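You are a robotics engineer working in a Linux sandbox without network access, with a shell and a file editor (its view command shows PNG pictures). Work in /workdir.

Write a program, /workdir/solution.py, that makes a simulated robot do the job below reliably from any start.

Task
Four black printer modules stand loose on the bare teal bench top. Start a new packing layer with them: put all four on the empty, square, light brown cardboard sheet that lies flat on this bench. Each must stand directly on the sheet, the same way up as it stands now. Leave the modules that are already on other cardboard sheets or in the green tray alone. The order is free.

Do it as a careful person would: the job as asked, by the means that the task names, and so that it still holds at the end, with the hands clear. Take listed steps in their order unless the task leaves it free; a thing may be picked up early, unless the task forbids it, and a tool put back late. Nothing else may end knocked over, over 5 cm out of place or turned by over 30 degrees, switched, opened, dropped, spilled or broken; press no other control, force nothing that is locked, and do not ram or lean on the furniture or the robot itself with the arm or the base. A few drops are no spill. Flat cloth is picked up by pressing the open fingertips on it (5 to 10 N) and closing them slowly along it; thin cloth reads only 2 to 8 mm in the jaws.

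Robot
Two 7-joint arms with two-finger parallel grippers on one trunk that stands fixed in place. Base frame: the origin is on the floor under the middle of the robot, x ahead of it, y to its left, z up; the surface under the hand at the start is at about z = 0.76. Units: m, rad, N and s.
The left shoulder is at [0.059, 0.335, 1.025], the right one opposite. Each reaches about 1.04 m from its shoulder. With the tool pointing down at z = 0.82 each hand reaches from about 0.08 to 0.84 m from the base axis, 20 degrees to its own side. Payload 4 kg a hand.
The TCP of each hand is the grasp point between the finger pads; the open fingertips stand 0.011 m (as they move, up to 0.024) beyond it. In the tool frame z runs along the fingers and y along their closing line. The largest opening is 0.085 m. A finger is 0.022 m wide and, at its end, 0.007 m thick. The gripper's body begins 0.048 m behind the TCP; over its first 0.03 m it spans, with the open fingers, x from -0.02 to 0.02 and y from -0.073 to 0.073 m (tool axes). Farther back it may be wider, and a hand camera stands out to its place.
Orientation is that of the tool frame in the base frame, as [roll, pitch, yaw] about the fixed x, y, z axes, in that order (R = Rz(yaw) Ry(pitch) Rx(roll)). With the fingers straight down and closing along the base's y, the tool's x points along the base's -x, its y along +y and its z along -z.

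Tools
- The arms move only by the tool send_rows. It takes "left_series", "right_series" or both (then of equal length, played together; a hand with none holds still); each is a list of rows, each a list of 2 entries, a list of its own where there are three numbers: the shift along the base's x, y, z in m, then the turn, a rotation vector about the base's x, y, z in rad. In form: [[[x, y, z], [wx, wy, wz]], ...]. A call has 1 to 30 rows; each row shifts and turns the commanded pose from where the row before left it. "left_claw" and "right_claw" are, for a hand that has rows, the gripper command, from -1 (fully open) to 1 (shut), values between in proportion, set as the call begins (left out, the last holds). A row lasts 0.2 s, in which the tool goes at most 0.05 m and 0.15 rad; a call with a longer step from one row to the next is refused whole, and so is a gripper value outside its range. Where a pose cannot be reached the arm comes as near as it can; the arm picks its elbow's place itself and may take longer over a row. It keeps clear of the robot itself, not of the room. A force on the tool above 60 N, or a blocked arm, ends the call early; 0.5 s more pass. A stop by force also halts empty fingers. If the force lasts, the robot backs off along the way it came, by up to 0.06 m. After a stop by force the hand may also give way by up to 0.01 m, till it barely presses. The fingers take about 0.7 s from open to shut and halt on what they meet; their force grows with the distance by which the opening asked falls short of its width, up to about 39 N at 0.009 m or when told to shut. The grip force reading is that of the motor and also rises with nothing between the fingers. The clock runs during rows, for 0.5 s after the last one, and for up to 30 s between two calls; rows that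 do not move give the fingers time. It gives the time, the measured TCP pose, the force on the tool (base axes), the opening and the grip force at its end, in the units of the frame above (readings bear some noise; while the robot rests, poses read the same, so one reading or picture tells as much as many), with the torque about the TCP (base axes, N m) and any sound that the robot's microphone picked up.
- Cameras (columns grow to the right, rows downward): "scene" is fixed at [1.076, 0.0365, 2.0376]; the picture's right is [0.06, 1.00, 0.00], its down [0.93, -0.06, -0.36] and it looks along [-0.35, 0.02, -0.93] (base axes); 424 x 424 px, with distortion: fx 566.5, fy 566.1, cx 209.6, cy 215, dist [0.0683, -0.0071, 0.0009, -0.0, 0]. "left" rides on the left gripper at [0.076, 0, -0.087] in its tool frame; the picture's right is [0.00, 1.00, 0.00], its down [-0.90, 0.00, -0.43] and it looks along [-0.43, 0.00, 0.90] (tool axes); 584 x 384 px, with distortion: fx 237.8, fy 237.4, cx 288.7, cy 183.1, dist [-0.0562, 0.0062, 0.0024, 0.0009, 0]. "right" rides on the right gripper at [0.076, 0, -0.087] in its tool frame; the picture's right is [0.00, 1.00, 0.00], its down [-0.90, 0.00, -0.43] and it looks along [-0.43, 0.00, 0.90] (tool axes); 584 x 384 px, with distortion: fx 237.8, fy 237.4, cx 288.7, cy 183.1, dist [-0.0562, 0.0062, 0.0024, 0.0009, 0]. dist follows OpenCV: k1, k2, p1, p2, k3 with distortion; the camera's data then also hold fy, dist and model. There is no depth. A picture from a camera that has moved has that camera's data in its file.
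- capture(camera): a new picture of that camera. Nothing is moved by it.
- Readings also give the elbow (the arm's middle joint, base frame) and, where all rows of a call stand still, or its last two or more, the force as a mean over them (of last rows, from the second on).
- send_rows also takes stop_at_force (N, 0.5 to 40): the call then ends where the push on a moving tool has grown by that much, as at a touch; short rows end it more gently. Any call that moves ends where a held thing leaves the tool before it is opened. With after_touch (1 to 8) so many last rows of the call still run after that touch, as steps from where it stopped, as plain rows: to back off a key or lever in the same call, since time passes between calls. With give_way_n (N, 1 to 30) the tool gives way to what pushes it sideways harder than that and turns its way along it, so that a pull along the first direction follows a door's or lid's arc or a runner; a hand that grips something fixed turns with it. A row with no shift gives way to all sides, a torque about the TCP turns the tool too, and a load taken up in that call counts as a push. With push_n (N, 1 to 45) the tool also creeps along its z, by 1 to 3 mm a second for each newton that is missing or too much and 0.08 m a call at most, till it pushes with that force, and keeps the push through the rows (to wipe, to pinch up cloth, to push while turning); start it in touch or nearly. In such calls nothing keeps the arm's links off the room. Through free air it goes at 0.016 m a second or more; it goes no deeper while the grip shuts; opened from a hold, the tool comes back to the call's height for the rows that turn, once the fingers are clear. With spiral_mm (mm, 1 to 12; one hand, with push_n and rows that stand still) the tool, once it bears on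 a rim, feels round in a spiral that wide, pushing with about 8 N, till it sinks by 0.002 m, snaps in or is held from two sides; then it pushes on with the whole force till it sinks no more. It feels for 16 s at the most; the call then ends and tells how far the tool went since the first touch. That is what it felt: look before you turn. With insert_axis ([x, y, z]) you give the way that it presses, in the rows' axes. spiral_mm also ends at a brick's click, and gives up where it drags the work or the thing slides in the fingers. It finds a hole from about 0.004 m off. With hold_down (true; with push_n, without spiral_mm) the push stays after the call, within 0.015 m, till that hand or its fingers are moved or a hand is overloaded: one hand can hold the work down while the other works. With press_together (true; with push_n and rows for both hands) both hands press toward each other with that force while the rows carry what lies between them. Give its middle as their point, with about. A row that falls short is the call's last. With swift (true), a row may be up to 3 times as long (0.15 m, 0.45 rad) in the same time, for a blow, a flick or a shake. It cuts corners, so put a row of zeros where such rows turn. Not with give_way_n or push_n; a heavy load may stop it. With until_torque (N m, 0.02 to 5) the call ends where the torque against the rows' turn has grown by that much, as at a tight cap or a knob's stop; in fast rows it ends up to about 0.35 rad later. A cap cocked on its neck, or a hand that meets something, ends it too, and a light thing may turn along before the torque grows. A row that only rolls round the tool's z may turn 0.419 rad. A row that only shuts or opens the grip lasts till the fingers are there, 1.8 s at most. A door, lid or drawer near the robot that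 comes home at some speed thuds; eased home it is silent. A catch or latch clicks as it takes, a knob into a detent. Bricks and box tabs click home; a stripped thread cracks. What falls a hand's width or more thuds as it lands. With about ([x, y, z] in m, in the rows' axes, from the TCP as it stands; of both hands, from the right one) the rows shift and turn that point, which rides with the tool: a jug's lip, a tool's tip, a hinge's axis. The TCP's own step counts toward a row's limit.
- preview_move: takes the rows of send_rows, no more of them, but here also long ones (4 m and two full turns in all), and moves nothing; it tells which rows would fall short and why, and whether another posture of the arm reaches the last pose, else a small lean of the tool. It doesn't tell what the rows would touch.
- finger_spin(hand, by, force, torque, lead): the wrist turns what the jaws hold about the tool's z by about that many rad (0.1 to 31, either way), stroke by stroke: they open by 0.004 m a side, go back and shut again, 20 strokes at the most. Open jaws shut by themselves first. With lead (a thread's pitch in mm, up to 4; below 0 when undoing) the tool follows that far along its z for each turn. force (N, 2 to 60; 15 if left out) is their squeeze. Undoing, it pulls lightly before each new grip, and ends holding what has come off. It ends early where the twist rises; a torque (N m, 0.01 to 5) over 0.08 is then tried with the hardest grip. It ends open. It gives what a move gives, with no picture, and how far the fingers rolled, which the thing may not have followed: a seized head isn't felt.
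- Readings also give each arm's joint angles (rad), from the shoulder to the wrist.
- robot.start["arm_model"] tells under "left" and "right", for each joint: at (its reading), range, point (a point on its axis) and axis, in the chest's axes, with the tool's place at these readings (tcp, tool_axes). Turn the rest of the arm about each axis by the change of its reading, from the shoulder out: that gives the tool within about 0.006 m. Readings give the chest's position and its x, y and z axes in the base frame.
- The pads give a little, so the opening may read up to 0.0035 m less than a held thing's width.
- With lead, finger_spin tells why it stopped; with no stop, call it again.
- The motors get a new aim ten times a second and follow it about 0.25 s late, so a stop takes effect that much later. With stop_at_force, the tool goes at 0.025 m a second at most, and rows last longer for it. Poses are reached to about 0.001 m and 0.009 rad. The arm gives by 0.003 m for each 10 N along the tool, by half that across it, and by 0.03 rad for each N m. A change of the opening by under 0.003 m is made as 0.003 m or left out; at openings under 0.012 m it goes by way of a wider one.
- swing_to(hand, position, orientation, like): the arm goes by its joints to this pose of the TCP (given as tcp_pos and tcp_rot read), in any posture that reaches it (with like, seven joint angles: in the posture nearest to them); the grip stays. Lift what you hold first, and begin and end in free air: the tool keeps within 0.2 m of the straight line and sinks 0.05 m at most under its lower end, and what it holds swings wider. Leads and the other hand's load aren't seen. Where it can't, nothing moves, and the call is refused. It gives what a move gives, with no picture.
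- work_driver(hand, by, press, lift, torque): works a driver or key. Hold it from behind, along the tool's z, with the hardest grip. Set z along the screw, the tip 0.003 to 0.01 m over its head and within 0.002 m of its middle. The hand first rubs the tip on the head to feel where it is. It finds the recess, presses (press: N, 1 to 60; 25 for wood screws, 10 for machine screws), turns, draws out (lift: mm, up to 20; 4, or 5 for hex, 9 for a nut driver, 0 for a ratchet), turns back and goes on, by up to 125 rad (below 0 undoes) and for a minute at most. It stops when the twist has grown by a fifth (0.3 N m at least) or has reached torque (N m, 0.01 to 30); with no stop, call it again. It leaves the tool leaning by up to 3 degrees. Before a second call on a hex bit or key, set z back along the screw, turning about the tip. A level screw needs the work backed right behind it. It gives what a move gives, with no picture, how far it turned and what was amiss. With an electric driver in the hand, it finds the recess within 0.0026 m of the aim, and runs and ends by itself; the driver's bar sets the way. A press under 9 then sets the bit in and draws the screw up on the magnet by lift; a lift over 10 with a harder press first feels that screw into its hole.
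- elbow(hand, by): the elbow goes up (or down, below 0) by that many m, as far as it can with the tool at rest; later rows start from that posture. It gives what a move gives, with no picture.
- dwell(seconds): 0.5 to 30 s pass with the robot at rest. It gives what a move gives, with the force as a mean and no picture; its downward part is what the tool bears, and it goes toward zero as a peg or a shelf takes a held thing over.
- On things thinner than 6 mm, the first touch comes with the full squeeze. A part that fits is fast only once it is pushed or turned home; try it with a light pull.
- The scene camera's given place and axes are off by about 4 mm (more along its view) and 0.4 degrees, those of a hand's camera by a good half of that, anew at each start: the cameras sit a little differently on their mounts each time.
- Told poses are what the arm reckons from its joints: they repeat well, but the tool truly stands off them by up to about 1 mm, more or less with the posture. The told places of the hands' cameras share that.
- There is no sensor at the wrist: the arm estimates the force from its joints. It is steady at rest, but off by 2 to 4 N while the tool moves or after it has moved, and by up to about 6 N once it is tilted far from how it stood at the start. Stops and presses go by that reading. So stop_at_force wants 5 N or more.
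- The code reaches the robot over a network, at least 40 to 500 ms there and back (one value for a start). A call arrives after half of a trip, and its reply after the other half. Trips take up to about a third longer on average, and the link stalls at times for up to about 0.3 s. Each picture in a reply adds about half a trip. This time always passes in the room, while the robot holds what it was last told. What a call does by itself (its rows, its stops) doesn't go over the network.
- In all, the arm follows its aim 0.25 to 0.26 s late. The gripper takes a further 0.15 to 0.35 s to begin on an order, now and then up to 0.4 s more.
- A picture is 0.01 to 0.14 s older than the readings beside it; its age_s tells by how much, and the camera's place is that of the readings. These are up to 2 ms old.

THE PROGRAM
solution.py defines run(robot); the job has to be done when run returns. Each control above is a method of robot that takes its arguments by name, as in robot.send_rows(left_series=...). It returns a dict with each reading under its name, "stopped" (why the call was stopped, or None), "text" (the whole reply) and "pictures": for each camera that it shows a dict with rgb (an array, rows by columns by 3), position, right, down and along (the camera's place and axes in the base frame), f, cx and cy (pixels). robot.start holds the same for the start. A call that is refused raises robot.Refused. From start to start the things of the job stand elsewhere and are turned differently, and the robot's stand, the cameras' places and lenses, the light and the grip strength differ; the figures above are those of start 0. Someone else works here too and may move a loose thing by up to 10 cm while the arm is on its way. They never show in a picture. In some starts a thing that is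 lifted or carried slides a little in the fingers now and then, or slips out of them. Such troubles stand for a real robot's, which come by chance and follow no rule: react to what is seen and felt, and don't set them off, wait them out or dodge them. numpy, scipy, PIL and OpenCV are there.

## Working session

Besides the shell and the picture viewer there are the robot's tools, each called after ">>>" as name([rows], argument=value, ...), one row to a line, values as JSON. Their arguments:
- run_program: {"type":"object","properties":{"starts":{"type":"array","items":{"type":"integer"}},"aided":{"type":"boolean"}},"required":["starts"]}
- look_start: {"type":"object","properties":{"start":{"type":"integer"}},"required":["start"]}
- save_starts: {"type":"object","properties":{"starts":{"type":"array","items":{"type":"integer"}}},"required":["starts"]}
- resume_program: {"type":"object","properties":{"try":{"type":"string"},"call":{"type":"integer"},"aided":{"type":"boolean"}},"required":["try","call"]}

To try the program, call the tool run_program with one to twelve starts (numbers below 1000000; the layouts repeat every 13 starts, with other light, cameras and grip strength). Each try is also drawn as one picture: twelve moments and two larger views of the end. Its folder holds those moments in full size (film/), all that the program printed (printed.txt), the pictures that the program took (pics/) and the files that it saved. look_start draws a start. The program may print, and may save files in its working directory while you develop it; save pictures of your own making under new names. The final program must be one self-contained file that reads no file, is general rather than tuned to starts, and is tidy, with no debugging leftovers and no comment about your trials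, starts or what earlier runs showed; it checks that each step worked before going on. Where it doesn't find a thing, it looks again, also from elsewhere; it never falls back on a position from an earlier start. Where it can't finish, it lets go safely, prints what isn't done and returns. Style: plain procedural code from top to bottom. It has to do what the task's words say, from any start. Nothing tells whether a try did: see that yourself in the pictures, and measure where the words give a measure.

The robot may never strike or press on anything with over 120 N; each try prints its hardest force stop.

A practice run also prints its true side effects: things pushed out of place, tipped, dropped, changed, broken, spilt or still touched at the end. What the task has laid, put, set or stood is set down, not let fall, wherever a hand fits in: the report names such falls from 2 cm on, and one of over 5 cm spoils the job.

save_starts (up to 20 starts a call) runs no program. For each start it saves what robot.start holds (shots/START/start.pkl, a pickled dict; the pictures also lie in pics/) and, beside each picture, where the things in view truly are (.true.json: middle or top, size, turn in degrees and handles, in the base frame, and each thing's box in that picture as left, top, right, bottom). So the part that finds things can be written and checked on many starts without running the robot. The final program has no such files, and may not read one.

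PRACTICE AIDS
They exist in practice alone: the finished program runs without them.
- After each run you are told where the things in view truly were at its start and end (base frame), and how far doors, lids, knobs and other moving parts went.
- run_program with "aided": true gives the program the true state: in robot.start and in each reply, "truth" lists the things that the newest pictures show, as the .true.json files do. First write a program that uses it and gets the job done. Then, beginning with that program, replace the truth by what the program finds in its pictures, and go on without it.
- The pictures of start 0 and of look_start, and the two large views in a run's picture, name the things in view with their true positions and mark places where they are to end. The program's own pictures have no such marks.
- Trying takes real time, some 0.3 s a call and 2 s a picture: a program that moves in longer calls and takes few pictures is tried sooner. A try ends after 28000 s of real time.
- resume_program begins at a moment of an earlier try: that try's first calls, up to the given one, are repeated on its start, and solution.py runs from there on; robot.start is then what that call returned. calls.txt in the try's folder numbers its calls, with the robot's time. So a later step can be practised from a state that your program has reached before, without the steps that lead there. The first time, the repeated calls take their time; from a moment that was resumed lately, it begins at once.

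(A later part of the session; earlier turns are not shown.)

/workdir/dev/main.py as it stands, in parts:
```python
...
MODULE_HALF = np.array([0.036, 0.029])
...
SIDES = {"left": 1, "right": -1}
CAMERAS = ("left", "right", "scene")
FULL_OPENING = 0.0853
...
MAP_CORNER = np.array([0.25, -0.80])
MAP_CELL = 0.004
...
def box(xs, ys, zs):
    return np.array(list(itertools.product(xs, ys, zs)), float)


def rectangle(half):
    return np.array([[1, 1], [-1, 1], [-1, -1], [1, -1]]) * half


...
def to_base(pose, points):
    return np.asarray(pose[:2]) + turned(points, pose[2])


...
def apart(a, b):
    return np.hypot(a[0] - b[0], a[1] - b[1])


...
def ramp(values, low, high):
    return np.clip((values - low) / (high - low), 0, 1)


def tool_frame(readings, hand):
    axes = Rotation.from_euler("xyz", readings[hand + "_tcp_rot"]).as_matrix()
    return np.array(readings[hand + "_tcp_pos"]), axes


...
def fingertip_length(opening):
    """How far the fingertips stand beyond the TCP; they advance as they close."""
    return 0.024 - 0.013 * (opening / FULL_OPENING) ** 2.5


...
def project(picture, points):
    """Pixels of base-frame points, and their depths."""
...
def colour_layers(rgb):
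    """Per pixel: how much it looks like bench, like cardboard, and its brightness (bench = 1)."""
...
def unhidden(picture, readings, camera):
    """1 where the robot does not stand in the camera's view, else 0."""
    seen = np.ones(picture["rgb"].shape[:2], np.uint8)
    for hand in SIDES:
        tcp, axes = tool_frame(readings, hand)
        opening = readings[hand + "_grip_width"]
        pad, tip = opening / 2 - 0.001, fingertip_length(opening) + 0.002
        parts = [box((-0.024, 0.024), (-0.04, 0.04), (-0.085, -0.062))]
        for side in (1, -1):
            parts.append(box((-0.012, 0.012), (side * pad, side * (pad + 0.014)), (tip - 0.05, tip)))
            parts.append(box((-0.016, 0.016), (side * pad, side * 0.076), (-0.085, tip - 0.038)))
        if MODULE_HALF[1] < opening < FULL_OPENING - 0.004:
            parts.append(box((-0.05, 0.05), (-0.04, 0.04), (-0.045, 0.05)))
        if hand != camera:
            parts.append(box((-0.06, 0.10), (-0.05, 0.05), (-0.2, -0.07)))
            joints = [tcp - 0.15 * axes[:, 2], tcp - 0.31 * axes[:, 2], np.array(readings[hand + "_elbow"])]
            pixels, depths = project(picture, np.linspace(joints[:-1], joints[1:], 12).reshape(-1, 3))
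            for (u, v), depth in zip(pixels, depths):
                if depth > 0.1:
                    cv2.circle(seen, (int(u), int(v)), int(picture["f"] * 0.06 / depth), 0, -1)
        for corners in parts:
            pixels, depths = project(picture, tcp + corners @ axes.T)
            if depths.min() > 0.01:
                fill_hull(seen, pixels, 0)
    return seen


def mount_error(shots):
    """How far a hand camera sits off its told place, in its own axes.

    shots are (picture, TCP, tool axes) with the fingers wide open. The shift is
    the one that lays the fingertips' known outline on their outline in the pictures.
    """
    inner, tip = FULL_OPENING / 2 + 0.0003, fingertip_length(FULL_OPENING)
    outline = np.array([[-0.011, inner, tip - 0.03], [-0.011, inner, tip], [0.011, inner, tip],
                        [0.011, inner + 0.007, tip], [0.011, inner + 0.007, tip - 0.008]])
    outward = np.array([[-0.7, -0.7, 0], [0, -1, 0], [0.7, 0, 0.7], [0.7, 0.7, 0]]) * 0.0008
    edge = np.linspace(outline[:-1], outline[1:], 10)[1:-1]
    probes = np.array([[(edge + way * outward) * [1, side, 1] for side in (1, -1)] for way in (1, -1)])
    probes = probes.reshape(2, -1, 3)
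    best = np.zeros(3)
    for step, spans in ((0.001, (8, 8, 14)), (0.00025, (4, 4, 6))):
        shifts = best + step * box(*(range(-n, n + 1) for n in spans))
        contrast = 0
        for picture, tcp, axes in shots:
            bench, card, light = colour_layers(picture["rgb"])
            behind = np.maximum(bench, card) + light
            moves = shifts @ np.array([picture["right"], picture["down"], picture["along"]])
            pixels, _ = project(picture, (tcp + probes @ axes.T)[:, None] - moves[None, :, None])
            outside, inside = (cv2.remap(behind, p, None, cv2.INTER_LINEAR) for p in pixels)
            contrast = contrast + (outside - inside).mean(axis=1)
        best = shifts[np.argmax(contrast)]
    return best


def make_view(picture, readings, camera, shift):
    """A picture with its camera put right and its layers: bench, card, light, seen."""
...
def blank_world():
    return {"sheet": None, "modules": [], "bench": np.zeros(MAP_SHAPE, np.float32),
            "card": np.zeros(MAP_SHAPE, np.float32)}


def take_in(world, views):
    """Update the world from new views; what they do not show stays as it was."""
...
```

View /workdir/dev/o.png

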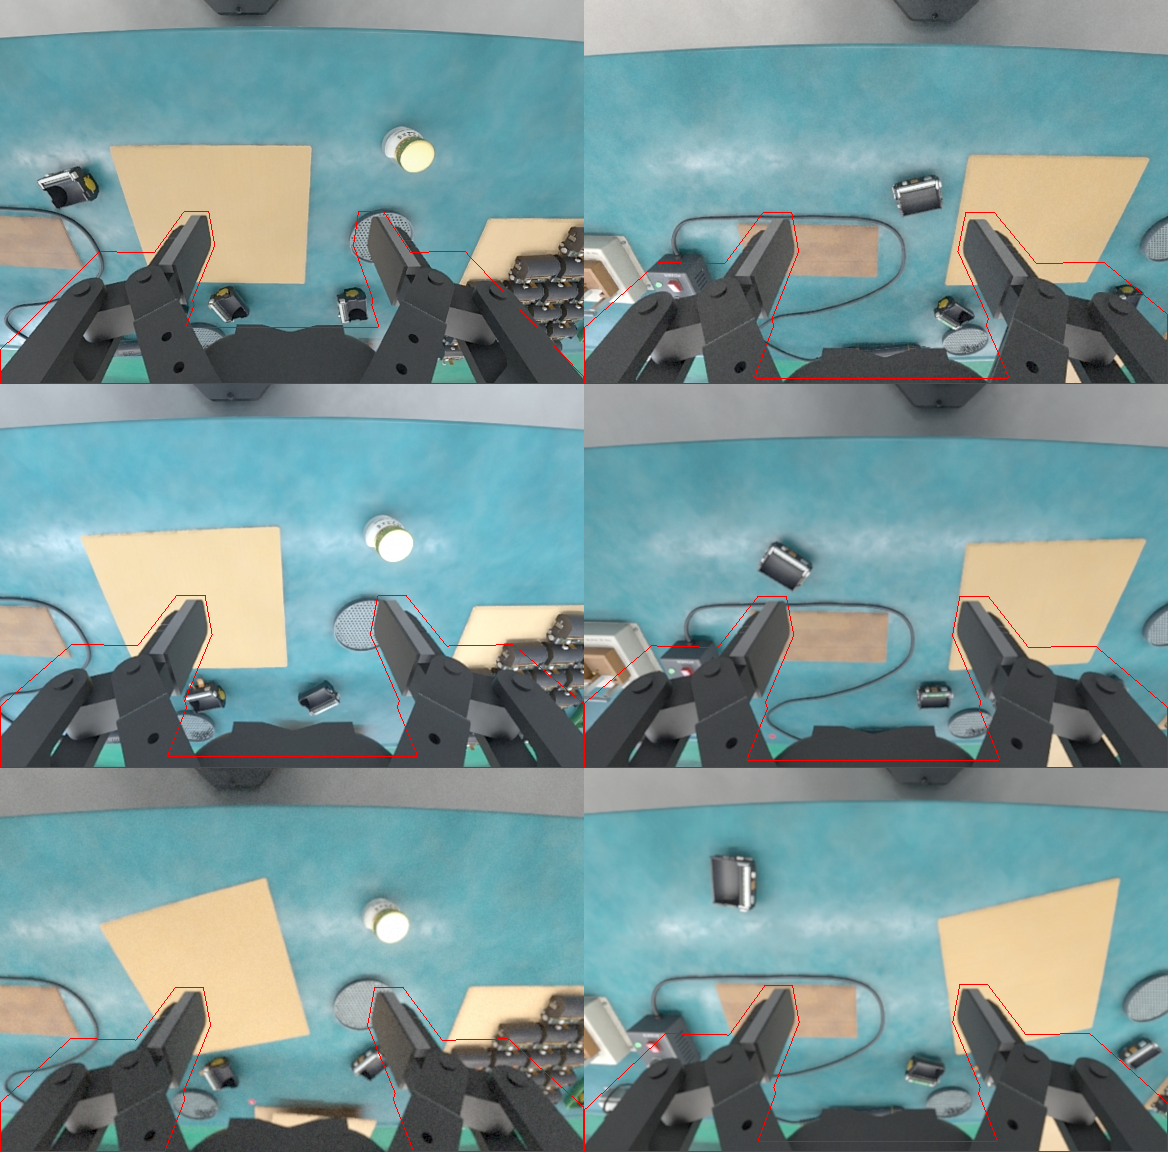

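```bash
cd /workdir; cat > dev/t6.py <<'E'
import sys,json,pickle,time; sys.path.insert(0,'dev')
from main import *
for s in range(10):
  d=pickle.load(open(f'shots/{s}/start.pkl','rb')); o=''
  for c in ('left','right'):
    p=d['pictures'][c]; sh=mount_error([(p,*tool_frame(d,c))]); v=make_view(p,d,c,sh)
    tcp,ax=tool_frame(d,c)
    px,_=project(v,tcp+np.array([[0.024,0.04,-0.062],[0.024,0,-0.062]])@ax.T)
    g=p['rgb'].astype(float).max(-1)[:,int(px[1,0])-45:int(px[1,0])-35].mean(1); 
    e=300+np.argmax(np.cumsum((g[300:]>75)*2-1))
    o+=f" {c} {np.round(sh*1000,1)} cam {np.round((p['position']-tcp)@ax,3)} f{p['f']:.0f} mask {px[:,1].round()} edge {e} {p['rgb'].shape[:2]}|"
  print(s,o)
E
python3 dev/t6.py
```

```text
0  left [  3.5  -1.2 -14.2] cam [ 0.075 -0.    -0.087] f238 mask [327. 330.] edge 300 (384, 584)| right [-2.5  0.5  4.5] cam [ 0.076 -0.    -0.087] f238 mask [377. 386.] edge 342 (384, 584)|
1  left [-1.5  0.8  3.3] cam [ 0.075  0.    -0.087] f238 mask [372. 380.] edge 337 (384, 584)| right [-0.2  0.5  4.2] cam [ 0.076  0.    -0.087] f238 mask [377. 384.] edge 341 (384, 584)|
2  left [  3.5  -2.3 -12.2] cam [ 0.076  0.    -0.087] f238 mask [339. 341.] edge 300 (384, 584)| right [0.5 0.2 2. ] cam [ 0.076 -0.    -0.087] f238 mask [371. 378.] edge 337 (384, 584)|
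3  left [ 0.5 -1.8  1. ] cam [ 0.076 -0.    -0.087] f238 mask [376. 382.] edge 341 (384, 584)| right [-0.8 -4.8 -0.5] cam [ 0.076 -0.    -0.087] f238 mask [383. 389.] edge 347 (384, 584)|
4  left [-1.2  0.   1.8] cam [ 0.076  0.    -0.086] f238 mask [373. 380.] edge 339 (384, 584)| right [2.3 0.  0.8] cam [ 0.076 -0.    -0.087] f238 mask [368. 374.] edge 344 (384, 584)|
5  left [ 0.5 -3.3  2.8] cam [ 0.075 -0.    -0.087] f238 mask [389. 396.] edge 349 (384, 584)| right [-1.5 -2.   0.2] cam [ 0.075  0.    -0.087] f238 mask [373. 380.] edge 336 (384, 584)|
6  left [-1.2  0.5  2.3] cam [ 0.076  0.001 -0.087] f238 mask [370. 377.] edge 337 (384, 584)| right [ 2.  -2.3  0.8] cam [ 0.076 -0.    -0.087] f238 mask [378. 384.] edge 340 (384, 584)|
7  left [1.5 0.5 1. ] cam [ 0.076  0.    -0.087] f238 mask [367. 372.] edge 334 (384, 584)| right [ 1.8 -1.8  1.2] cam [ 0.076  0.    -0.087] f238 mask [378. 384.] edge 344 (384, 584)|
8  left [-1.5 -3.5 -2. ] cam [ 0.076  0.001 -0.087] f238 mask [373. 379.] edge 339 (384, 584)| right [ 2.  -1.5  3.3] cam [ 0.076 -0.    -0.087] f238 mask [382. 389.] edge 343 (384, 584)|
9  left [-1.5  2.   3. ] cam [ 0.077  0.    -0.086] f238 mask [370. 377.] edge 311 (384, 584)| right [ 1.  -0.5  1.5] cam [ 0.076  0.    -0.087] f238 mask [371. 376.] edge 333 (384, 584)|
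```

```bash
cd /workdir; cat > dev/t6.py <<'E'
import sys,json,pickle,time; sys.path.insert(0,'dev')
from main import *
from scipy.optimize import least_squares
D=[]
for s in range(20):
  d=pickle.load(open(f'shots/{s}/start.pkl','rb')); o=''
  for c in ('left','right'):
    p=d['pictures'][c]; sh=mount_error([(p,*tool_frame(d,c))]); v=make_view(p,d,c,sh)
    if abs(sh).max()>.008: print('bad',s,c,sh); continue
    tcp,ax=tool_frame(d,c)
    px,_=project(v,tcp+np.array([[0.017,0.0105,-0.052],[0.017,-0.0105,-0.052]])@ax.T)
    b,cd,l=colour_layers(p['rgb']); g=np.maximum.reduce([b,cd,ramp(l,.5,.8)])
    for (u,_),y in zip(px,(.0105,-.0105)):
      col=g[:,int(u)-4:int(u)+5].mean(1); e=384-(1-col[320:]).sum()
      if col[320:330].min()>.95 and col[362:].max()<.05: D.append((v,tcp,ax,y,e-.5))
print(len(D))
def res(q): return np.array([project(v,tcp+np.array([q[0],y,q[1]])@ax.T)[0][1]-e for v,tcp,ax,y,e in D],float)
for z in (-.046,-.048,-.05,-.052,-.055,-.058):
  xs=np.arange(0,.03,.0002); r=[np.mean(abs(res((x,z)))) for x in xs]; x=xs[np.argmin(r)]; print(z,x,min(r),np.round(np.percentile(res((x,z)),[0,10,50,90,100]),1))
E
python3 dev/t6.py
```

```text
bad 0 left [ 0.0035  -0.00125 -0.01425]
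bad 2 left [ 0.0035  -0.00225 -0.01225]
37
-0.046 0.01 2.4067770468222127 [-9.2 -4.2  0.1  2.8 14.8]
-0.048 0.0134 2.44162317224451 [-9.5 -4.2 -0.   2.7 15.3]
-0.05 0.016800000000000002 2.5426338814400338 [-9.8 -4.4 -0.   2.5 15.8]
-0.052 0.020200000000000003 2.6799613334037162 [-10.2  -4.6  -0.1   2.4  16.4]
-0.055 0.0252 2.9886416873416386 [-10.5  -4.7   0.1   2.8  17.7]
-0.058 0.0298 3.6749820193728886 [-9.7 -3.6  1.4  5.1 20.5]
```

```bash
cd /workdir; cp dev/main.py dev/main_old.py; python3 - <<'E'
s=open('dev/main.py').read()
a=s.index('    shots are (picture, TCP'); b=s.index('        shifts = best + step')
s=s[:a]+'''    shots are (picture, TCP, tool axes) with the fingers wide open. The shift is the one that
    lays the known edges of the fingertips and the palm on their edges in the pictures.
    """
    inner, tip = FULL_OPENING / 2 + 0.0003, fingertip_length(FULL_OPENING)
    corners = np.array([[-0.011, inner, tip - 0.03], [-0.011, inner, tip], [0.011, inner, tip],
                        [0.011, inner + 0.007, tip], [0.011, inner + 0.007, tip - 0.008]])
    starts = np.vstack([corners[:-1], [0.0134, 0.006, -0.048]])
    ends = np.vstack([corners[1:], [0.0134, 0.015, -0.048]])
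    outward = np.array([[-0.7, -0.7, 0], [0, -1, 0], [0.7, 0, 0.7], [0.7, 0.7, 0], [0.7, 0, 0.7]]) * 0.0008
    edges = np.linspace(starts, ends, 10)[1:-1]
    probes = np.array([[(edges + way * outward) * [1, side, 1] for side in (1, -1)] for way in (1, -1)])
    probes = probes.reshape(2, -1, 3)
    best = np.zeros(3)
    for step, spans in ((0.001, (7, 7, 8)), (0.00025, (4, 4, 6))):
'''+s[b:]
s=s.replace("parts = [box((-0.024, 0.024), (-0.04, 0.04), (-0.085, -0.062))]","parts = [box((-0.016, 0.016), (-0.04, 0.04), (-0.085, -0.047))]")
open('dev/main.py','w').write(s)
E
cat > dev/t6.py <<'E'
import sys,json,pickle,time; sys.path.insert(0,'dev')
from main import *
import main_old
for s in range(20):
  d=pickle.load(open(f'shots/{s}/start.pkl','rb')); o=''
  for c in ('left','right'):
    p=d['pictures'][c]; a=[(p,*tool_frame(d,c))]
    o+=f"{np.round(mount_error(a)*1000,1)} {np.round(main_old.mount_error(a)*1000,1)} | "
  print(s,o)
E
python3 dev/t6.py;  for s in 0 1 2 3 4 5 6 7 8 9 10 11 12; do timeout -s INT 40 python3 dev/t3.py $s 2>&1 | tail -1 | cut -c1-220; done
```

```text
0 [ 0.2 -0.5 -4.8] [  3.5  -1.2 -14.2] | [-2.5 -0.5  4.8] [-2.5  0.5  4.5] | 
1 [-1.5  0.8  3.3] [-1.5  0.8  3.3] | [-0.2  0.5  4.2] [-0.2  0.5  4.2] | 
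2 [-0.8 -0.2  0. ] [  3.5  -2.3 -12.2] | [0.5 0.2 2. ] [0.5 0.2 2. ] | 
3 [ 0.5 -1.8  1. ] [ 0.5 -1.8  1. ] | [-0.8 -4.8 -0.5] [-0.8 -4.8 -0.5] | 
4 [-1.2  0.   1.8] [-1.2  0.   1.8] | [ 2.3 -1.5  2. ] [2.3 0.  0.8] | 
5 [ 0.5 -3.5  3. ] [ 0.5 -3.3  2.8] | [-1.5 -2.   0. ] [-1.5 -2.   0.2] | 
6 [-1.2  0.5  2.3] [-1.2  0.5  2.3] | [ 1.8 -2.3  0.2] [ 2.  -2.3  0.8] | 
7 [1.5 0.5 1. ] [1.5 0.5 1. ] | [ 2.  -1.8  2. ] [ 1.8 -1.8  1.2] | 
8 [-1.5 -3.5 -2.3] [-1.5 -3.5 -2. ] | [ 2.  -1.5  3.3] [ 2.  -1.5  3.3] | 
9 [-1.5  2.   3. ] [-1.5  2.   3. ] | [ 1.  -0.5  1. ] [ 1.  -0.5  1.5] | 
10 [-0.2 -3.  -2.8] [-0.2 -3.  -2.8] | [-0.5 -1.8  3.3] [-0.5 -1.8  3.3] | 
11 [-1.5 -2.5  0.2] [-1.5 -2.5  0.2] | [-1.5 -2.5  0.5] [-1.5 -2.5  0.5] | 
12 [-1.5 -1.8  2.8] [-1.5 -1.8  2.8] | [-1.8  1.2 -3.5] [-1.8  1.5 -4. ] | 
13 [ 1.  -2.3  0.8] [ 1.  -2.3  1. ] | [-1.   1.2  0.5] [-1.   1.2  0.5] | 
14 [-1.5 -2.  -1.5] [-1.5 -2.  -1.5] | [-1.   0.2  2.3] [-1.2  0.5  2.3] | 
15 [ 0.  -3.3  2.8] [ 0.  -3.3  2.8] | [ 0.5 -3.5  5. ] [ 0.5 -3.5  5. ] | 
16 [ 0.8 -1.  -3. ] [ 0.8 -1.  -2.8] | [ 1.8 -1.8  0.8] [ 1.8 -1.8  0.5] | 
17 [ 1.5 -1.   4.8] [ 1.2 -1.   5. ] | [-1.8 -3.5  1. ] [-1.8 -3.5  1.2] | 
18 [-1.5 -0.5 -1. ] [-1.8 -0.5 -0.5] | [-0.2 -2.3 -4. ] [-0.2 -2.3 -4.2] | 
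19 [ 1.8 -1.   0.8] [ 1.8 -1.   0.5] | [ 0.5  1.  -3.5] [ 0.5  1.  -3.5] | 
0 n=4 [7, 16, 16, 15] | r w71 hd14 ln15 sk0 nr0 gc0.0 | l w57 hd13 ln25 sk0 nr0 gc0.0 | r w57 hd25 ln40 sk0 nr0 gc0.0 | r w57 hd49 ln40 sk0 nr0 gc0.0  7s
1 n=4 [10, 5, 12, 12] | r w71 hd-38 ln15 sk-0 nr0 gc0.0 | r w71 hd3 ln35 sk0 nr0 gc0.0 | l w71 hd39 ln35 sk0 nr0 gc0.0 | r w71 hd19 ln45 sk-0 nr0 gc0.0  5s
2 n=3 [2, 1, 5] | l w57 hd8 ln30 sk-0 nr0 gc0.0 | r w71 hd-8 ln20 sk0 nr0 gc0.0 | r w57 hd-35 ln10 sk-0 nr0 gc0.0 | l w71 hd-53 ln40 sk0 nr0 gc0.3 HIGH 6s
3 n=4 [4, 9, 14, 4] | l w57 hd-4 ln35 sk-0 nr0 gc0.0 | r w57 hd-3 ln40 sk-0 nr0 gc0.0 | r w57 hd-22 ln20 sk0 nr0 gc0.3 | l w71 hd5 ln50 sk0 nr7 gc0.2  5s
4 n=4 [1, 12, 9, 10] | l w57 hd-11 ln25 sk0 nr0 gc0.0 | r w57 hd-23 ln30 sk0 nr0 gc0.0 | l w57 hd-29 ln30 sk0 nr0 gc0.0 | r w57 hd-37 ln5 sk-0 nr0 gc0.7  6s
5 n=4 [3, 10, 8, 7] | l w57 hd-35 ln25 sk-0 nr0 gc0.0 | r w57 hd-11 ln5 sk0 nr0 gc0.0 | l w57 hd14 ln40 sk0 nr0 gc0.0 | r w71 hd-19 ln40 sk-0 nr0 gc0.0  7s
6 n=4 [2, 5, 5, 13] | r w57 hd43 ln15 sk0 nr0 gc0.0 | l w71 hd20 ln40 sk0 nr0 gc0.0 | l w57 hd45 ln35 sk0 nr0 gc0.0 | l w71 hd-6 ln10 sk0 nr0 gc0.3  6s
7 n=3 [1, 8, 10] | r w71 hd29 ln20 sk-0 nr0 gc0.0 | l w71 hd0 ln40 sk0 nr14 gc1.1 | l w57 hd23 ln50 sk10 nr0 gc0.0 | r w57 hd26 ln45 sk-0 nr14 gc1.1 HIGH 4s
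8 n=4 [3, 14, 16, 15] | l w71 hd-25 ln20 sk0 nr0 gc0.0 | l w71 hd-12 ln30 sk0 nr0 gc0.0 | r w71 hd33 ln35 sk0 nr0 gc0.0 | r w57 hd-10 ln0 sk-0 nr0 gc0.0  6s
9 n=3 [1, 8, 9] | l w57 hd-18 ln15 sk0 nr0 gc0.0 | l w71 hd6 ln30 sk-0 nr0 gc0.0 | l w57 hd-30 ln25 sk-0 nr0 gc0.0 | r w71 hd-6 ln0 sk0 nr0 gc0.2 HIGH 6s
10 n=3 [4, 3, 10] | r w57 hd-1 ln15 sk-0 nr0 gc0.0 | l w71 hd10 ln30 sk0 nr14 gc0.0 | l w57 hd27 ln40 sk0 nr0 gc0.0 | r w71 hd-5 ln45 sk-0 nr0 gc0.2 HIGH 6s
11 n=4 [3, 8, 11, 7] | l w71 hd16 ln25 sk-0 nr0 gc0.0 | l w71 hd2 ln35 sk0 nr0 gc0.0 | r w71 hd-27 ln15 sk-0 nr0 gc0.0 | r w57 hd10 ln40 sk0 nr0 gc0.0  5s
12 n=4 [3, 8, 228, 9] | r w71 hd13 ln10 sk-0 nr0 gc0.0 | l w71 hd-30 ln40 sk0 nr0 gc0.0 | r w71 hd58 ln45 sk0 nr0 gc0.0 | l w57 hd-5 ln40 sk0 nr0 gc0.3 HIGH 6s
```

```bash
cd /workdir; cat dev/main.py dev/wrap.py > solution.py; python3 -c "import solution"; python3 -c "
import pickle;d=pickle.load(open('shots/0/start.pkl','rb'));print(d['arm_model']['left'].keys(), d['arm_model']['left']['point'])"
```

```text
dict_keys(['at', 'range', 'point', 'axis', 'slides', 'tcp', 'tool_axes']) [[0.06, 0.33, -0.1284], [0.0592, 0.3353, 0.0], [0.1616, 0.3572, 0.1826], [0.262, 0.3675, 0.3673], [0.4256, 0.2465, 0.3216], [0.5102, 0.1876, 0.2972], [0.5103, 0.1874, 0.1298]]
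```

>>> run_program(starts=[0], aided=true)

```text
start 0: the program ran to its end; ended at 158 s after 92 calls; force stops 0; side effects: none; picture: runs/005_start0/film.png
truly, at the start (base frame, m): printer module middle [0.598, -0.169, 0.776], turned 104.0 degrees; square cardboard sheet middle [0.678, 0.065, 0.761], turned -90.0 degrees; printer module middle [0.87, 0.318, 0.776], turned -167.0 degrees; printer module middle [0.872, 0.057, 0.776], turned -155.0 degrees; tested printer module middle [0.889, -0.068, 0.776], turned -131.0 degrees; screw jar lid middle [0.53, 0.35, 0.814], turned -90.0 degrees; screw jar middle [0.53, 0.35, 0.789], turned -90.0 degrees; spare screw tray middle [0.7, 0.35, 0.767], turned -90.0 degrees; cardboard offcut middle [0.73, -0.362, 0.761], turned -91.0 degrees; screwdriver cord middle [0.807, -0.388, 0.766]
truly, at the end (base frame, m): printer module middle [0.605, -0.007, 0.779], turned 89.0 degrees; square cardboard sheet middle [0.678, 0.065, 0.761], turned -90.0 degrees; printer module middle [0.606, 0.129, 0.779], turned 179.0 degrees; printer module middle [0.738, 0.118, 0.779], turned 178.0 degrees; tested printer module middle [0.734, -0.008, 0.779], turned -178.0 degrees; screw jar lid middle [0.53, 0.35, 0.814], turned -90.0 degrees; screw jar middle [0.53, 0.35, 0.789], turned -90.0 degrees; spare screw tray middle [0.7, 0.35, 0.767], turned -90.0 degrees; cardboard offcut middle [0.73, -0.362, 0.761], turned -91.0 degrees; screwdriver cord middle [0.807, -0.388, 0.766]
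truly, parts that move: start lever turns from 0 (shut) to 5 (open) degrees: -0 at the start, -0 to -0 on the way, -0 at the end; screwdriver bit turns from 0 (shut) to 360 (open) degrees: 0 at the start, 0 to 0 on the way, 0 at the end
0.07, 0.788, 0.785, 0.698], 'height': 0.028, 'width': 0.057, 'opening': 0.075, 'module': [0.0, 0.0, -3.142]} 0.2s
  #71 128.7 send_ r n13 [0.862, -0.097, 0.835, 0.786, 0.702] F[2.1, -0.3, 1.8] w0.0853 q[0.01, 1.16, -0.35, 0.86, -0.21, 0.6, 0.86]
  FIT [0.888, -0.066, -2.286] 0.75 err [-0.9, -2.1] 0deg z0.776 t0
  #73 130.0 send_ r n2 [0.863, -0.095, 0.834, 0.852, 0.698] F[2.1, 0.9, 0.4] w0.0853 q[0.0, 1.2, -0.38, 0.79, -0.2, 0.67, 0.92]
  #74 131.2 send_ r n1 [0.863, -0.095, 0.834, 0.861, 0.698] F[1.2, 0.7, 0.9] w0.0753 q[0.0, 1.2, -0.38, 0.78, -0.2, 0.68, 0.93]
  #75 134.2 send_ r n12 [0.889, -0.066, 0.788, 0.861, 0.698] F[1.0, 1.9, 1.5] w0.0753 q[0.08, 1.36, -0.35, 0.55, -0.19, 0.74, 0.9]
  #76 135.9 send_ r n1 [0.888, -0.066, 0.789, 0.859, 0.698] F[1.6, 1.1, 0.9] w0.0599 q[0.08, 1.35, -0.35, 0.55, -0.19, 0.74, 0.9]
  #77 136.9 send_ r n2 [0.888, -0.066, 0.803, 0.86, 0.696] F[1.6, 3.2, 0.5] w0.0599 q[0.08, 1.33, -0.35, 0.56, -0.19, 0.75, 0.89]
  HELD [([0.888, -0.067, -2.269], 0.79, 1)]
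WORLD [0.67, 0.06, 1.588] [[0.608, 0.13, -3.142], [0.604, -0.002, 1.553], [0.738, 0.128, 3.124]] 1.0s
  ROUTE 5.51 [[0.888, -0.066, 0.788, 0.855, 0.698], [0.732, -0.007, 0.789, 0.017, 0.698], [0.734, -0.007, 0.791, 0.017, 0.698]] 0.046
  #81 142.7 send_ r n17 [0.734, -0.008, 0.834, 0.024, 0.698] F[2.2, 0.5, 0.0] w0.0599 q[0.93, 1.0, 0.66, 1.38, -0.42, 0.3, -0.31]
  HELD [([0.734, -0.009, -3.107], 0.822, 1)]
WORLD [0.67, 0.06, 1.553] [[0.608, 0.13, 3.124], [0.736, 0.128, 3.089], [0.604, -0.002, 1.553]] 0.8s
  #85 149.8 send_ r n26 [0.735, -0.008, 0.792, 0.024, 0.7] F[2.5, 1.7, 2.0] w0.0599 q[0.91, 1.07, 0.62, 1.39, -0.44, 0.22, -0.31] stopped in row 26 (right hand): the force on the tool changed by as much as was asked; the commanded pose now lies on the row's line, as far along as the tool got
  #86 151.2 send_ r n1 [0.734, -0.008, 0.792, 0.024, 0.7] F[3.0, 1.2, 1.5] w0.0745 q[0.91, 1.06, 0.62, 1.39, -0.44, 0.22, -0.31]
  #87 152.8 send_ r n5 [0.696, -0.009, 0.837, 0.018, 0.698] F[1.3, -0.8, 0.2] w0.0745 q[1.0, 0.95, 0.67, 1.52, -0.42, 0.24, -0.33]
  #88 154.2 send_ r n4 [0.696, -0.009, 0.968, 0.018, 0.698] F[2.8, 0.7, -1.3] w0.0853 q[1.06, 0.77, 0.8, 1.41, -0.33, 0.52, -0.35]
  #89 157.6 swing r n0 [0.579, -0.301, 1.12, 0.143, 0.499] F[1.9, 2.4, -0.6] w0.0853 q[0.02, 0.15, 0.0, 1.58, -0.08, 0.92, 0.16]
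WORLD [0.674, 0.06, 1.553] [[0.608, 0.13, -3.142], [0.604, -0.002, 1.553], [0.738, 0.128, 3.124], [0.732, -0.008, -3.142]] 1.4s
Done: all four modules stand on the sheet.
```

```bash
cd /workdir; cut -c1-210 runs/005_start0/printed.txt | head -90
```

```text
  #1 7.6 swing l n0 [0.58, 0.3, 1.12, -0.157, 0.496] F[-0.6, -1.8, -0.3] w0.0853 q[-0.03, 0.15, -0.05, 1.57, -0.06, 0.92, 0.16]
  #2 15.0 swing r n0 [0.58, -0.3, 1.12, 0.152, 0.498] F[1.1, 1.9, 1.3] w0.0853 q[-0.02, 0.15, -0.04, 1.57, -0.07, 0.92, 0.16]
WORLD [0.674, 0.06, 1.553] [[0.87, 0.318, -2.932], [0.598, -0.168, 1.815], [0.888, -0.07, -2.321], [0.868, 0.062, -2.705]] 1.3s
PICK right [0.598, -0.168, 1.815] {'pose': [0.598, -0.168, 0.784, 0.244, 0.262], 'height': 0.024, 'width': 0.071, 'opening': 0.085, 'module': [0.0, 0.0, 1.571]} 1.9s
  #6 21.7 send_ r n9 [0.583, -0.171, 0.842, 0.244, 0.26] F[1.6, 1.4, 1.2] w0.0853 q[0.29, 0.63, -0.02, 1.74, 0.06, 0.52, -0.11]
  FIT [0.6, -0.168, 1.815] 0.78 err [0.5, -2.2] 0deg z0.776 t0
  #8 23.4 send_ r n1 [0.585, -0.171, 0.842, 0.244, 0.262] F[1.4, 0.9, 0.4] w0.0853 q[0.29, 0.63, -0.02, 1.73, 0.06, 0.52, -0.1]
  #9 26.4 send_ r n12 [0.601, -0.168, 0.784, 0.244, 0.262] F[0.3, 0.6, -1.0] w0.0853 q[0.29, 0.76, -0.01, 1.71, 0.06, 0.41, -0.11]
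  #10 28.1 send_ r n1 [0.6, -0.168, 0.785, 0.246, 0.262] F[0.2, 0.2, -1.1] w0.0713 q[0.29, 0.76, -0.01, 1.72, 0.06, 0.41, -0.1]
  #11 29.1 send_ r n2 [0.601, -0.168, 0.8, 0.246, 0.263] F[1.2, 0.7, -0.1] w0.0713 q[0.28, 0.73, -0.02, 1.71, 0.06, 0.44, -0.1]
  HELD [([0.598, -0.169, 1.815], 0.791, 0)]
WORLD [0.67, 0.06, 1.553] [[0.87, 0.318, -2.932], [0.888, -0.066, -2.356], [0.866, 0.066, -2.723]] 0.8s
  ROUTE 3.34 [[0.6, -0.168, 0.784, 0.244, 0.262], [0.726, -0.128, 0.786, 0.244, 0.262], [0.606, -0.007, 0.787, -0.017, 0.262]] 0.046
  #15 35.2 send_ r n18 [0.607, -0.008, 0.831, -0.015, 0.26] F[1.2, 0.2, -0.5] w0.0713 q[0.7, 0.83, 0.17, 1.35, 0.04, 0.75, -0.63]
  HELD [([0.604, -0.008, 1.553], 0.822, 0)]
WORLD [0.674, 0.06, 1.588] [[0.87, 0.318, -2.932], [0.888, -0.066, -2.356], [0.866, 0.066, -2.723]] 0.7s
  #19 42.9 send_ r n26 [0.607, -0.006, 0.788, -0.014, 0.258] F[0.6, -0.3, 1.8] w0.0713 q[0.7, 0.9, 0.17, 1.38, 0.03, 0.66, -0.64] stopped in row 26 (right hand): the force on the tool changed by as much as was 
  #20 44.1 send_ r n1 [0.607, -0.006, 0.788, -0.014, 0.258] F[0.8, -0.3, 1.3] w0.0853 q[0.7, 0.9, 0.17, 1.38, 0.03, 0.67, -0.64]
  #21 45.7 send_ r n5 [0.592, -0.007, 0.845, -0.014, 0.26] F[3.3, 1.1, 0.4] w0.0853 q[0.72, 0.78, 0.17, 1.39, 0.04, 0.76, -0.65]
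  #22 47.1 send_ r n4 [0.592, -0.007, 0.976, -0.014, 0.26] F[0.1, 1.0, -1.6] w0.0853 q[0.71, 0.65, 0.17, 1.2, 0.05, 1.09, -0.62]
  #23 50.1 swing r n0 [0.58, -0.3, 1.12, 0.148, 0.499] F[2.1, -0.3, 0.3] w0.0853 q[0.07, 0.15, 0.07, 1.58, -0.11, 0.92, 0.19]
WORLD [0.674, 0.06, 1.553] [[0.87, 0.318, -2.932], [0.888, -0.07, -2.321], [0.604, -0.002, 1.536], [0.866, 0.066, -2.723]] 1.4s
PICK left [0.87, 0.318, -2.932] {'pose': [0.87, 0.318, 0.788, 0.209, 0.436], 'height': 0.028, 'width': 0.057, 'opening': 0.075, 'module': [0.0, 0.0, -3.142]} 1.4s
  #27 57.7 send_ l n12 [0.845, 0.312, 0.843, 0.201, 0.434] F[-4.0, 0.6, -1.2] w0.0853 q[0.11, 1.05, 0.12, 0.88, 0.02, 0.8, -0.29]
  FIT [0.872, 0.32, -2.915] 0.78 err [-2.4, -1.5] 0deg z0.776 t0
  #29 58.9 send_ l n1 [0.847, 0.314, 0.843, 0.218, 0.433] F[-1.4, -0.5, -1.3] w0.0853 q[0.11, 1.06, 0.13, 0.86, 0.02, 0.81, -0.3]
  #30 60.1 send_ l n1 [0.847, 0.314, 0.843, 0.218, 0.433] F[-1.3, -0.4, -1.3] w0.0753 q[0.11, 1.06, 0.13, 0.86, 0.02, 0.81, -0.3]
  #31 63.1 send_ l n12 [0.873, 0.32, 0.788, 0.218, 0.431] F[-2.6, -0.4, -0.9] w0.0753 q[0.09, 1.2, 0.12, 0.72, 0.01, 0.81, -0.3]
  #32 65.0 send_ l n1 [0.872, 0.32, 0.789, 0.218, 0.431] F[-2.6, -0.7, -1.3] w0.0597 q[0.09, 1.2, 0.12, 0.72, 0.01, 0.81, -0.3]
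  #33 66.0 send_ l n2 [0.872, 0.32, 0.804, 0.218, 0.431] F[-1.7, -0.9, -1.5] w0.0597 q[0.09, 1.18, 0.12, 0.72, 0.01, 0.83, -0.29]
  HELD [([0.869, 0.318, -2.915], 0.791, 1)]
WORLD [0.67, 0.06, 1.553] [[0.888, -0.07, -2.321], [0.606, -0.006, 1.571], [0.866, 0.062, -2.67]] 0.9s
  ROUTE 4.67 [[0.872, 0.32, 0.788, 0.227, 0.436], [0.791, 0.138, 0.79, 0.227, 0.436], [0.608, 0.129, 0.791, -0.017, 0.436]] 0.046
  #37 73.5 send_ l n22 [0.609, 0.129, 0.835, -0.021, 0.43] F[-0.6, -1.5, -1.6] w0.0597 q[0.58, 0.67, 0.21, 1.77, 0.14, 0.32, -0.55]
  HELD [([0.606, 0.128, 3.124], 0.822, 1)]
WORLD [0.678, 0.06, 1.571] [[0.888, -0.07, -2.321], [0.606, -0.008, 1.553], [0.866, 0.062, -2.67]] 0.9s
  #41 80.7 send_ l n26 [0.61, 0.129, 0.791, -0.021, 0.428] F[-1.2, 0.1, 0.2] w0.0597 q[0.58, 0.76, 0.22, 1.79, 0.14, 0.22, -0.56] stopped in row 26 (left hand): the force on the tool changed by as much as was a
  #42 81.9 send_ l n1 [0.61, 0.129, 0.791, -0.021, 0.428] F[-0.9, -0.1, -0.3] w0.0753 q[0.58, 0.76, 0.22, 1.79, 0.14, 0.22, -0.56]
  #43 83.3 send_ l n4 [0.584, 0.13, 0.846, -0.023, 0.431] F[-1.5, -0.2, -0.5] w0.0753 q[0.63, 0.61, 0.24, 1.84, 0.14, 0.3, -0.56]
  #44 84.8 send_ l n4 [0.584, 0.13, 0.976, -0.021, 0.431] F[-2.5, -1.0, 0.1] w0.0853 q[0.62, 0.41, 0.22, 1.68, 0.14, 0.67, -0.5]
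  #45 87.5 swing l n0 [0.58, 0.3, 1.12, -0.143, 0.497] F[-1.9, -1.4, -0.6] w0.0853 q[0.08, 0.15, 0.07, 1.58, -0.1, 0.92, 0.17]
WORLD [0.674, 0.06, 1.553] [[0.608, 0.13, -3.142], [0.888, -0.07, -2.321], [0.604, -0.002, 1.536], [0.866, 0.066, -2.723]] 1.3s
PICK right [0.866, 0.066, -2.723] {'pose': [0.866, 0.066, 0.788, 0.419, 0.698], 'height': 0.028, 'width': 0.057, 'opening': 0.075, 'module': [0.0, 0.0, -3.142]} 0.8s
  #49 94.0 send_ r n15 [0.831, 0.05, 0.834, 0.412, 0.696] F[0.9, 1.5, -0.4] w0.0853 q[0.48, 1.12, 0.02, 0.91, 0.02, 0.42, -0.07]
  FIT [0.868, 0.067, -2.723] 0.69 err [-0.6, -0.8] -1deg z0.776 t0
  #51 95.2 send_ r n1 [0.832, 0.051, 0.833, 0.412, 0.694] F[1.4, 1.9, -0.6] w0.0853 q[0.48, 1.13, 0.02, 0.89, 0.02, 0.43, -0.07]
  #52 96.3 send_ r n1 [0.832, 0.052, 0.833, 0.412, 0.694] F[1.3, 1.5, -0.2] w0.0753 q[0.48, 1.12, 0.02, 0.89, 0.02, 0.43, -0.07]
  #53 99.3 send_ r n12 [0.867, 0.067, 0.788, 0.412, 0.694] F[2.9, 1.2, 2.3] w0.0753 q[0.47, 1.31, 0.02, 0.62, 0.01, 0.52, -0.06]
  #54 101.2 send_ r n1 [0.867, 0.067, 0.788, 0.414, 0.694] F[3.0, 1.4, 2.7] w0.0572 q[0.47, 1.31, 0.02, 0.61, 0.01, 0.52, -0.06]
  #55 102.2 send_ r n2 [0.867, 0.067, 0.802, 0.414, 0.694] F[1.7, 0.2, 0.8] w0.0572 q[0.47, 1.29, 0.02, 0.61, 0.01, 0.55, -0.06]
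  HELD [([0.868, 0.066, -2.723], 0.79, 9)]
WORLD [0.674, 0.06, 1.536] [[0.608, 0.13, -3.142], [0.604, -0.002, 1.536], [0.876, -0.078, -2.251]] 0.9s
  ROUTE 4.71 [[0.868, 0.067, 0.788, 0.419, 0.698], [0.804, 0.186, 0.789, 0.419, 0.698], [0.739, 0.126, 0.791, -0.035, 0.698]] 0.046
  #59 107.9 send_ r n17 [0.738, 0.126, 0.834, -0.033, 0.696] F[2.0, 1.2, -1.8] w0.0572 q[0.95, 1.16, 0.51, 0.88, 0.08, 0.67, -0.93]
  HELD [([0.738, 0.125, 3.107], 0.821, 9)]
WORLD [0.666, 0.06, 1.553] [[0.89, -0.066, -2.286], [0.59, -0.016, 1.571], [0.608, 0.13, -3.142]] 0.8s
  #63 115.0 send_ r n26 [0.738, 0.126, 0.791, -0.033, 0.695] F[1.6, 0.5, 1.5] w0.0572 q[0.95, 1.22, 0.52, 0.9, 0.08, 0.6, -0.96] stopped in row 26 (right hand): the force on the tool changed by as much as was a
  #64 116.4 send_ r n1 [0.738, 0.126, 0.79, -0.033, 0.695] F[1.8, 0.7, 0.7] w0.0756 q[0.95, 1.22, 0.52, 0.9, 0.08, 0.6, -0.96]
  #65 118.0 send_ r n5 [0.7, 0.128, 0.837, -0.033, 0.695] F[3.7, 1.3, 0.6] w0.0756 q[1.03, 1.1, 0.54, 1.04, 0.09, 0.6, -0.98]
  #66 119.5 send_ r n4 [0.7, 0.127, 0.966, -0.037, 0.695] F[0.8, 1.3, 1.1] w0.0853 q[1.0, 0.95, 0.52, 0.91, 0.1, 0.85, -0.87]
  #67 123.3 swing r n0 [0.58, -0.3, 1.121, 0.143, 0.501] F[1.9, 2.9, 1.8] w0.0853 q[0.03, 0.15, 0.02, 1.58, -0.09, 0.92, 0.17]
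WORLD [0.674, 0.06, 1.553] [[0.608, 0.13, -3.142], [0.604, -0.002, 1.553], [0.888, -0.07, -2.356], [0.738, 0.128, 3.124]] 1.3s
PICK right [0.888, -0.07, -2.356] {'pose': [0.888, -0.07, 0.788, 0.785, 0.698], 'height': 0.028, 'width': 0.057, 'opening': 0.075, 'module': [0.0, 0.0, -3.142]} 0.2s
  #71 128.7 send_ r n13 [0.862, -0.097, 0.835, 0.786, 0.702] F[2.1, -0.3, 1.8] w0.0853 q[0.01, 1.16, -0.35, 0.86, -0.21, 0.6, 0.86]
  FIT [0.888, -0.066, -2.286] 0.75 err [-0.9, -2.1] 0deg z0.776 t0
  #73 130.0 send_ r n2 [0.863, -0.095, 0.834, 0.852, 0.698] F[2.1, 0.9, 0.4] w0.0853 q[0.0, 1.2, -0.38, 0.79, -0.2, 0.67, 0.92]
  #74 131.2 send_ r n1 [0.863, -0.095, 0.834, 0.861, 0.698] F[1.2, 0.7, 0.9] w0.0753 q[0.0, 1.2, -0.38, 0.78, -0.2, 0.68, 0.93]
  #75 134.2 send_ r n12 [0.889, -0.066, 0.788, 0.861, 0.698] F[1.0, 1.9, 1.5] w0.0753 q[0.08, 1.36, -0.35, 0.55, -0.19, 0.74, 0.9]
  #76 135.9 send_ r n1 [0.888, -0.066, 0.789, 0.859, 0.698] F[1.6, 1.1, 0.9] w0.0599 q[0.08, 1.35, -0.35, 0.55, -0.19, 0.74, 0.9]
  #77 136.9 send_ r n2 [0.888, -0.066, 0.803, 0.86, 0.696] F[1.6, 3.2, 0.5] w0.0599 q[0.08, 1.33, -0.35, 0.56, -0.19, 0.75, 0.89]
  HELD [([0.888, -0.067, -2.269], 0.79, 1)]
WORLD [0.67, 0.06, 1.588] [[0.608, 0.13, -3.142], [0.604, -0.002, 1.553], [0.738, 0.128, 3.124]] 1.0s
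  ROUTE 5.51 [[0.888, -0.066, 0.788, 0.855, 0.698], [0.732, -0.007, 0.789, 0.017, 0.698], [0.734, -0.007, 0.791, 0.017, 0.698]] 0.046
  #81 142.7 send_ r n17 [0.734, -0.008, 0.834, 0.024, 0.698] F[2.2, 0.5, 0.0] w0.0599 q[0.93, 1.0, 0.66, 1.38, -0.42, 0.3, -0.31]
  HELD [([0.734, -0.009, -3.107], 0.822, 1)]
WORLD [0.67, 0.06, 1.553] [[0.608, 0.13, 3.124], [0.736, 0.128, 3.089], [0.604, -0.002, 1.553]] 0.8s
  #85 149.8 send_ r n26 [0.735, -0.008, 0.792, 0.024, 0.7] F[2.5, 1.7, 2.0] w0.0599 q[0.91, 1.07, 0.62, 1.39, -0.44, 0.22, -0.31] stopped in row 26 (right hand): the force on the tool changed by as much as was 
  #86 151.2 send_ r n1 [0.734, -0.008, 0.792, 0.024, 0.7] F[3.0, 1.2, 1.5] w0.0745 q[0.91, 1.06, 0.62, 1.39, -0.44, 0.22, -0.31]
  #87 152.8 send_ r n5 [0.696, -0.009, 0.837, 0.018, 0.698] F[1.3, -0.8, 0.2] w0.0745 q[1.0, 0.95, 0.67, 1.52, -0.42, 0.24, -0.33]
  #88 154.2 send_ r n4 [0.696, -0.009, 0.968, 0.018, 0.698] F[2.8, 0.7, -1.3] w0.0853 q[1.06, 0.77, 0.8, 1.41, -0.33, 0.52, -0.35]
  #89 157.6 swing r n0 [0.579, -0.301, 1.12, 0.143, 0.499] F[1.9, 2.4, -0.6] w0.0853 q[0.02, 0.15, 0.0, 1.58, -0.08, 0.92, 0.16]
WORLD [0.674, 0.06, 1.553] [[0.608, 0.13, -3.142], [0.604, -0.002, 1.553], [0.738, 0.128, 3.124], [0.732, -0.008, -3.142]] 1.4s
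Done: all four modules stand on the sheet.
```

View /workdir/runs/005_start0/film.png

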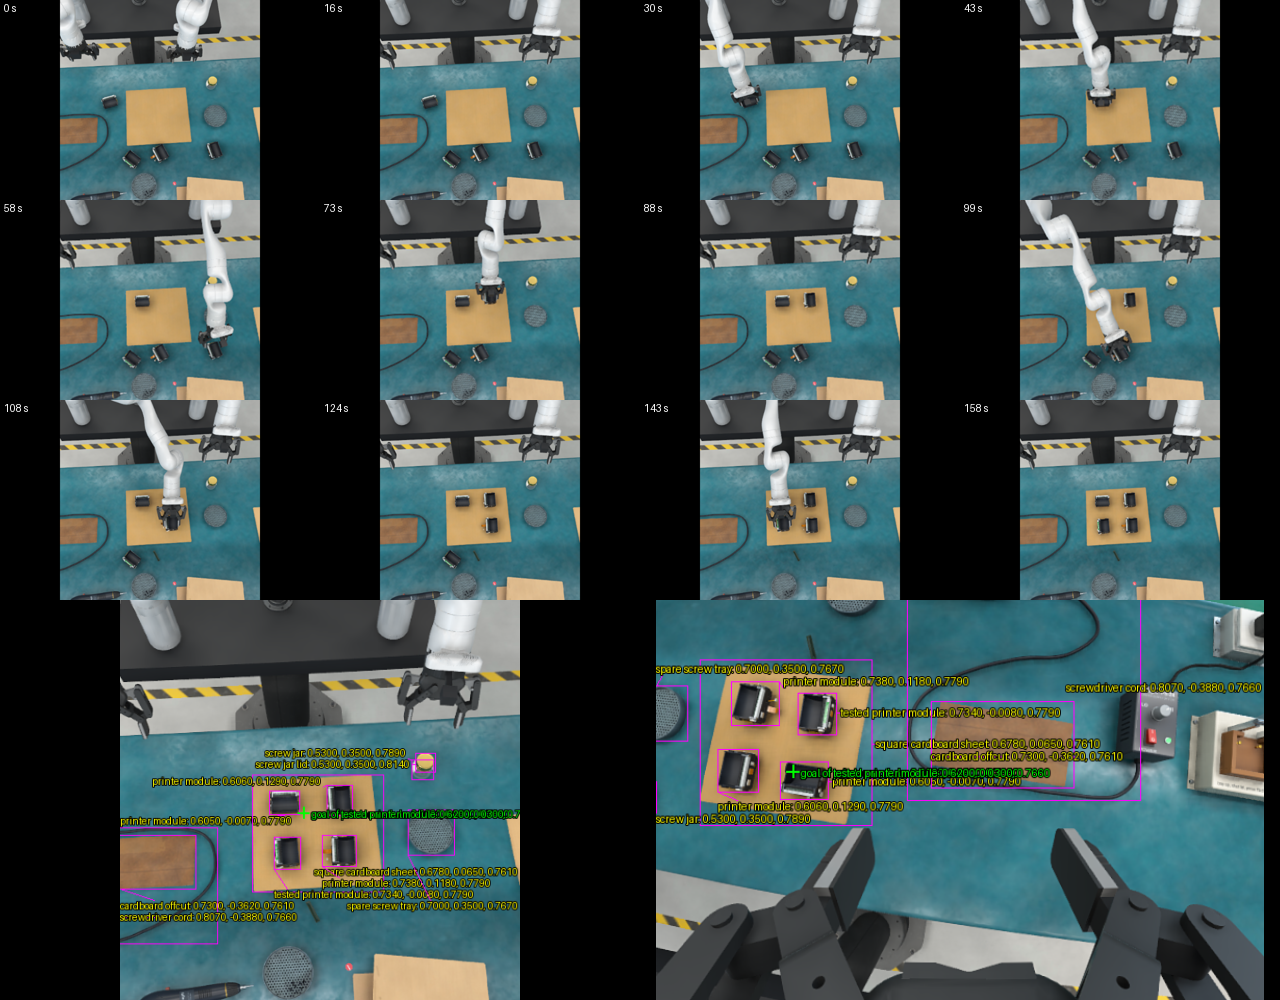

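```bash
cd /workdir; cat > dev/t7.py <<'E'
import sys,json,pickle,time; sys.path.insert(0,'dev')
from main import *
L=pickle.load(open(sys.argv[1]+'/log.pkl','rb'))
def V(e): return make_view(e['picture'],e['readings'],e['camera'],np.zeros(3))
ims=[];i=0;w=None
while i<len(L)-2:
  if [e['camera'] for e in L[i:i+3]]==list(CAMERAS):
    if min(L[i]['readings'][h+'_tcp_pos'][2] for h in SIDES)>1: w=blank_world()
    take_in(w,[V(e) for e in L[i:i+3]]); i+=3
    im=np.dstack([np.uint8(255*w['bench']),np.uint8(120*(w['room']>0)),np.uint8(255*w['card'])])
    for m in w['modules']: cv2.polylines(im,[np.int32(((to_base(m,rectangle(MODULE_HALF))-MAP_CORNER)/MAP_CELL)[:,::-1])],True,(255,255,255))
    ims.append(im)
  else:
    w['modules']=[m for m in w['modules'] if apart(m,L[i]['readings'][L[i]['camera']+'_tcp_pos'])>.07]; i+=1
ims+= [0*ims[0]]*(-len(ims)%3)
cv2.imwrite('dev/o.png',np.vstack([np.hstack(ims[k:k+3]) for k in range(0,min(len(ims),12),3)]))
E
python3 dev/t7.py runs/005_start0
```

```text
(no output)
```

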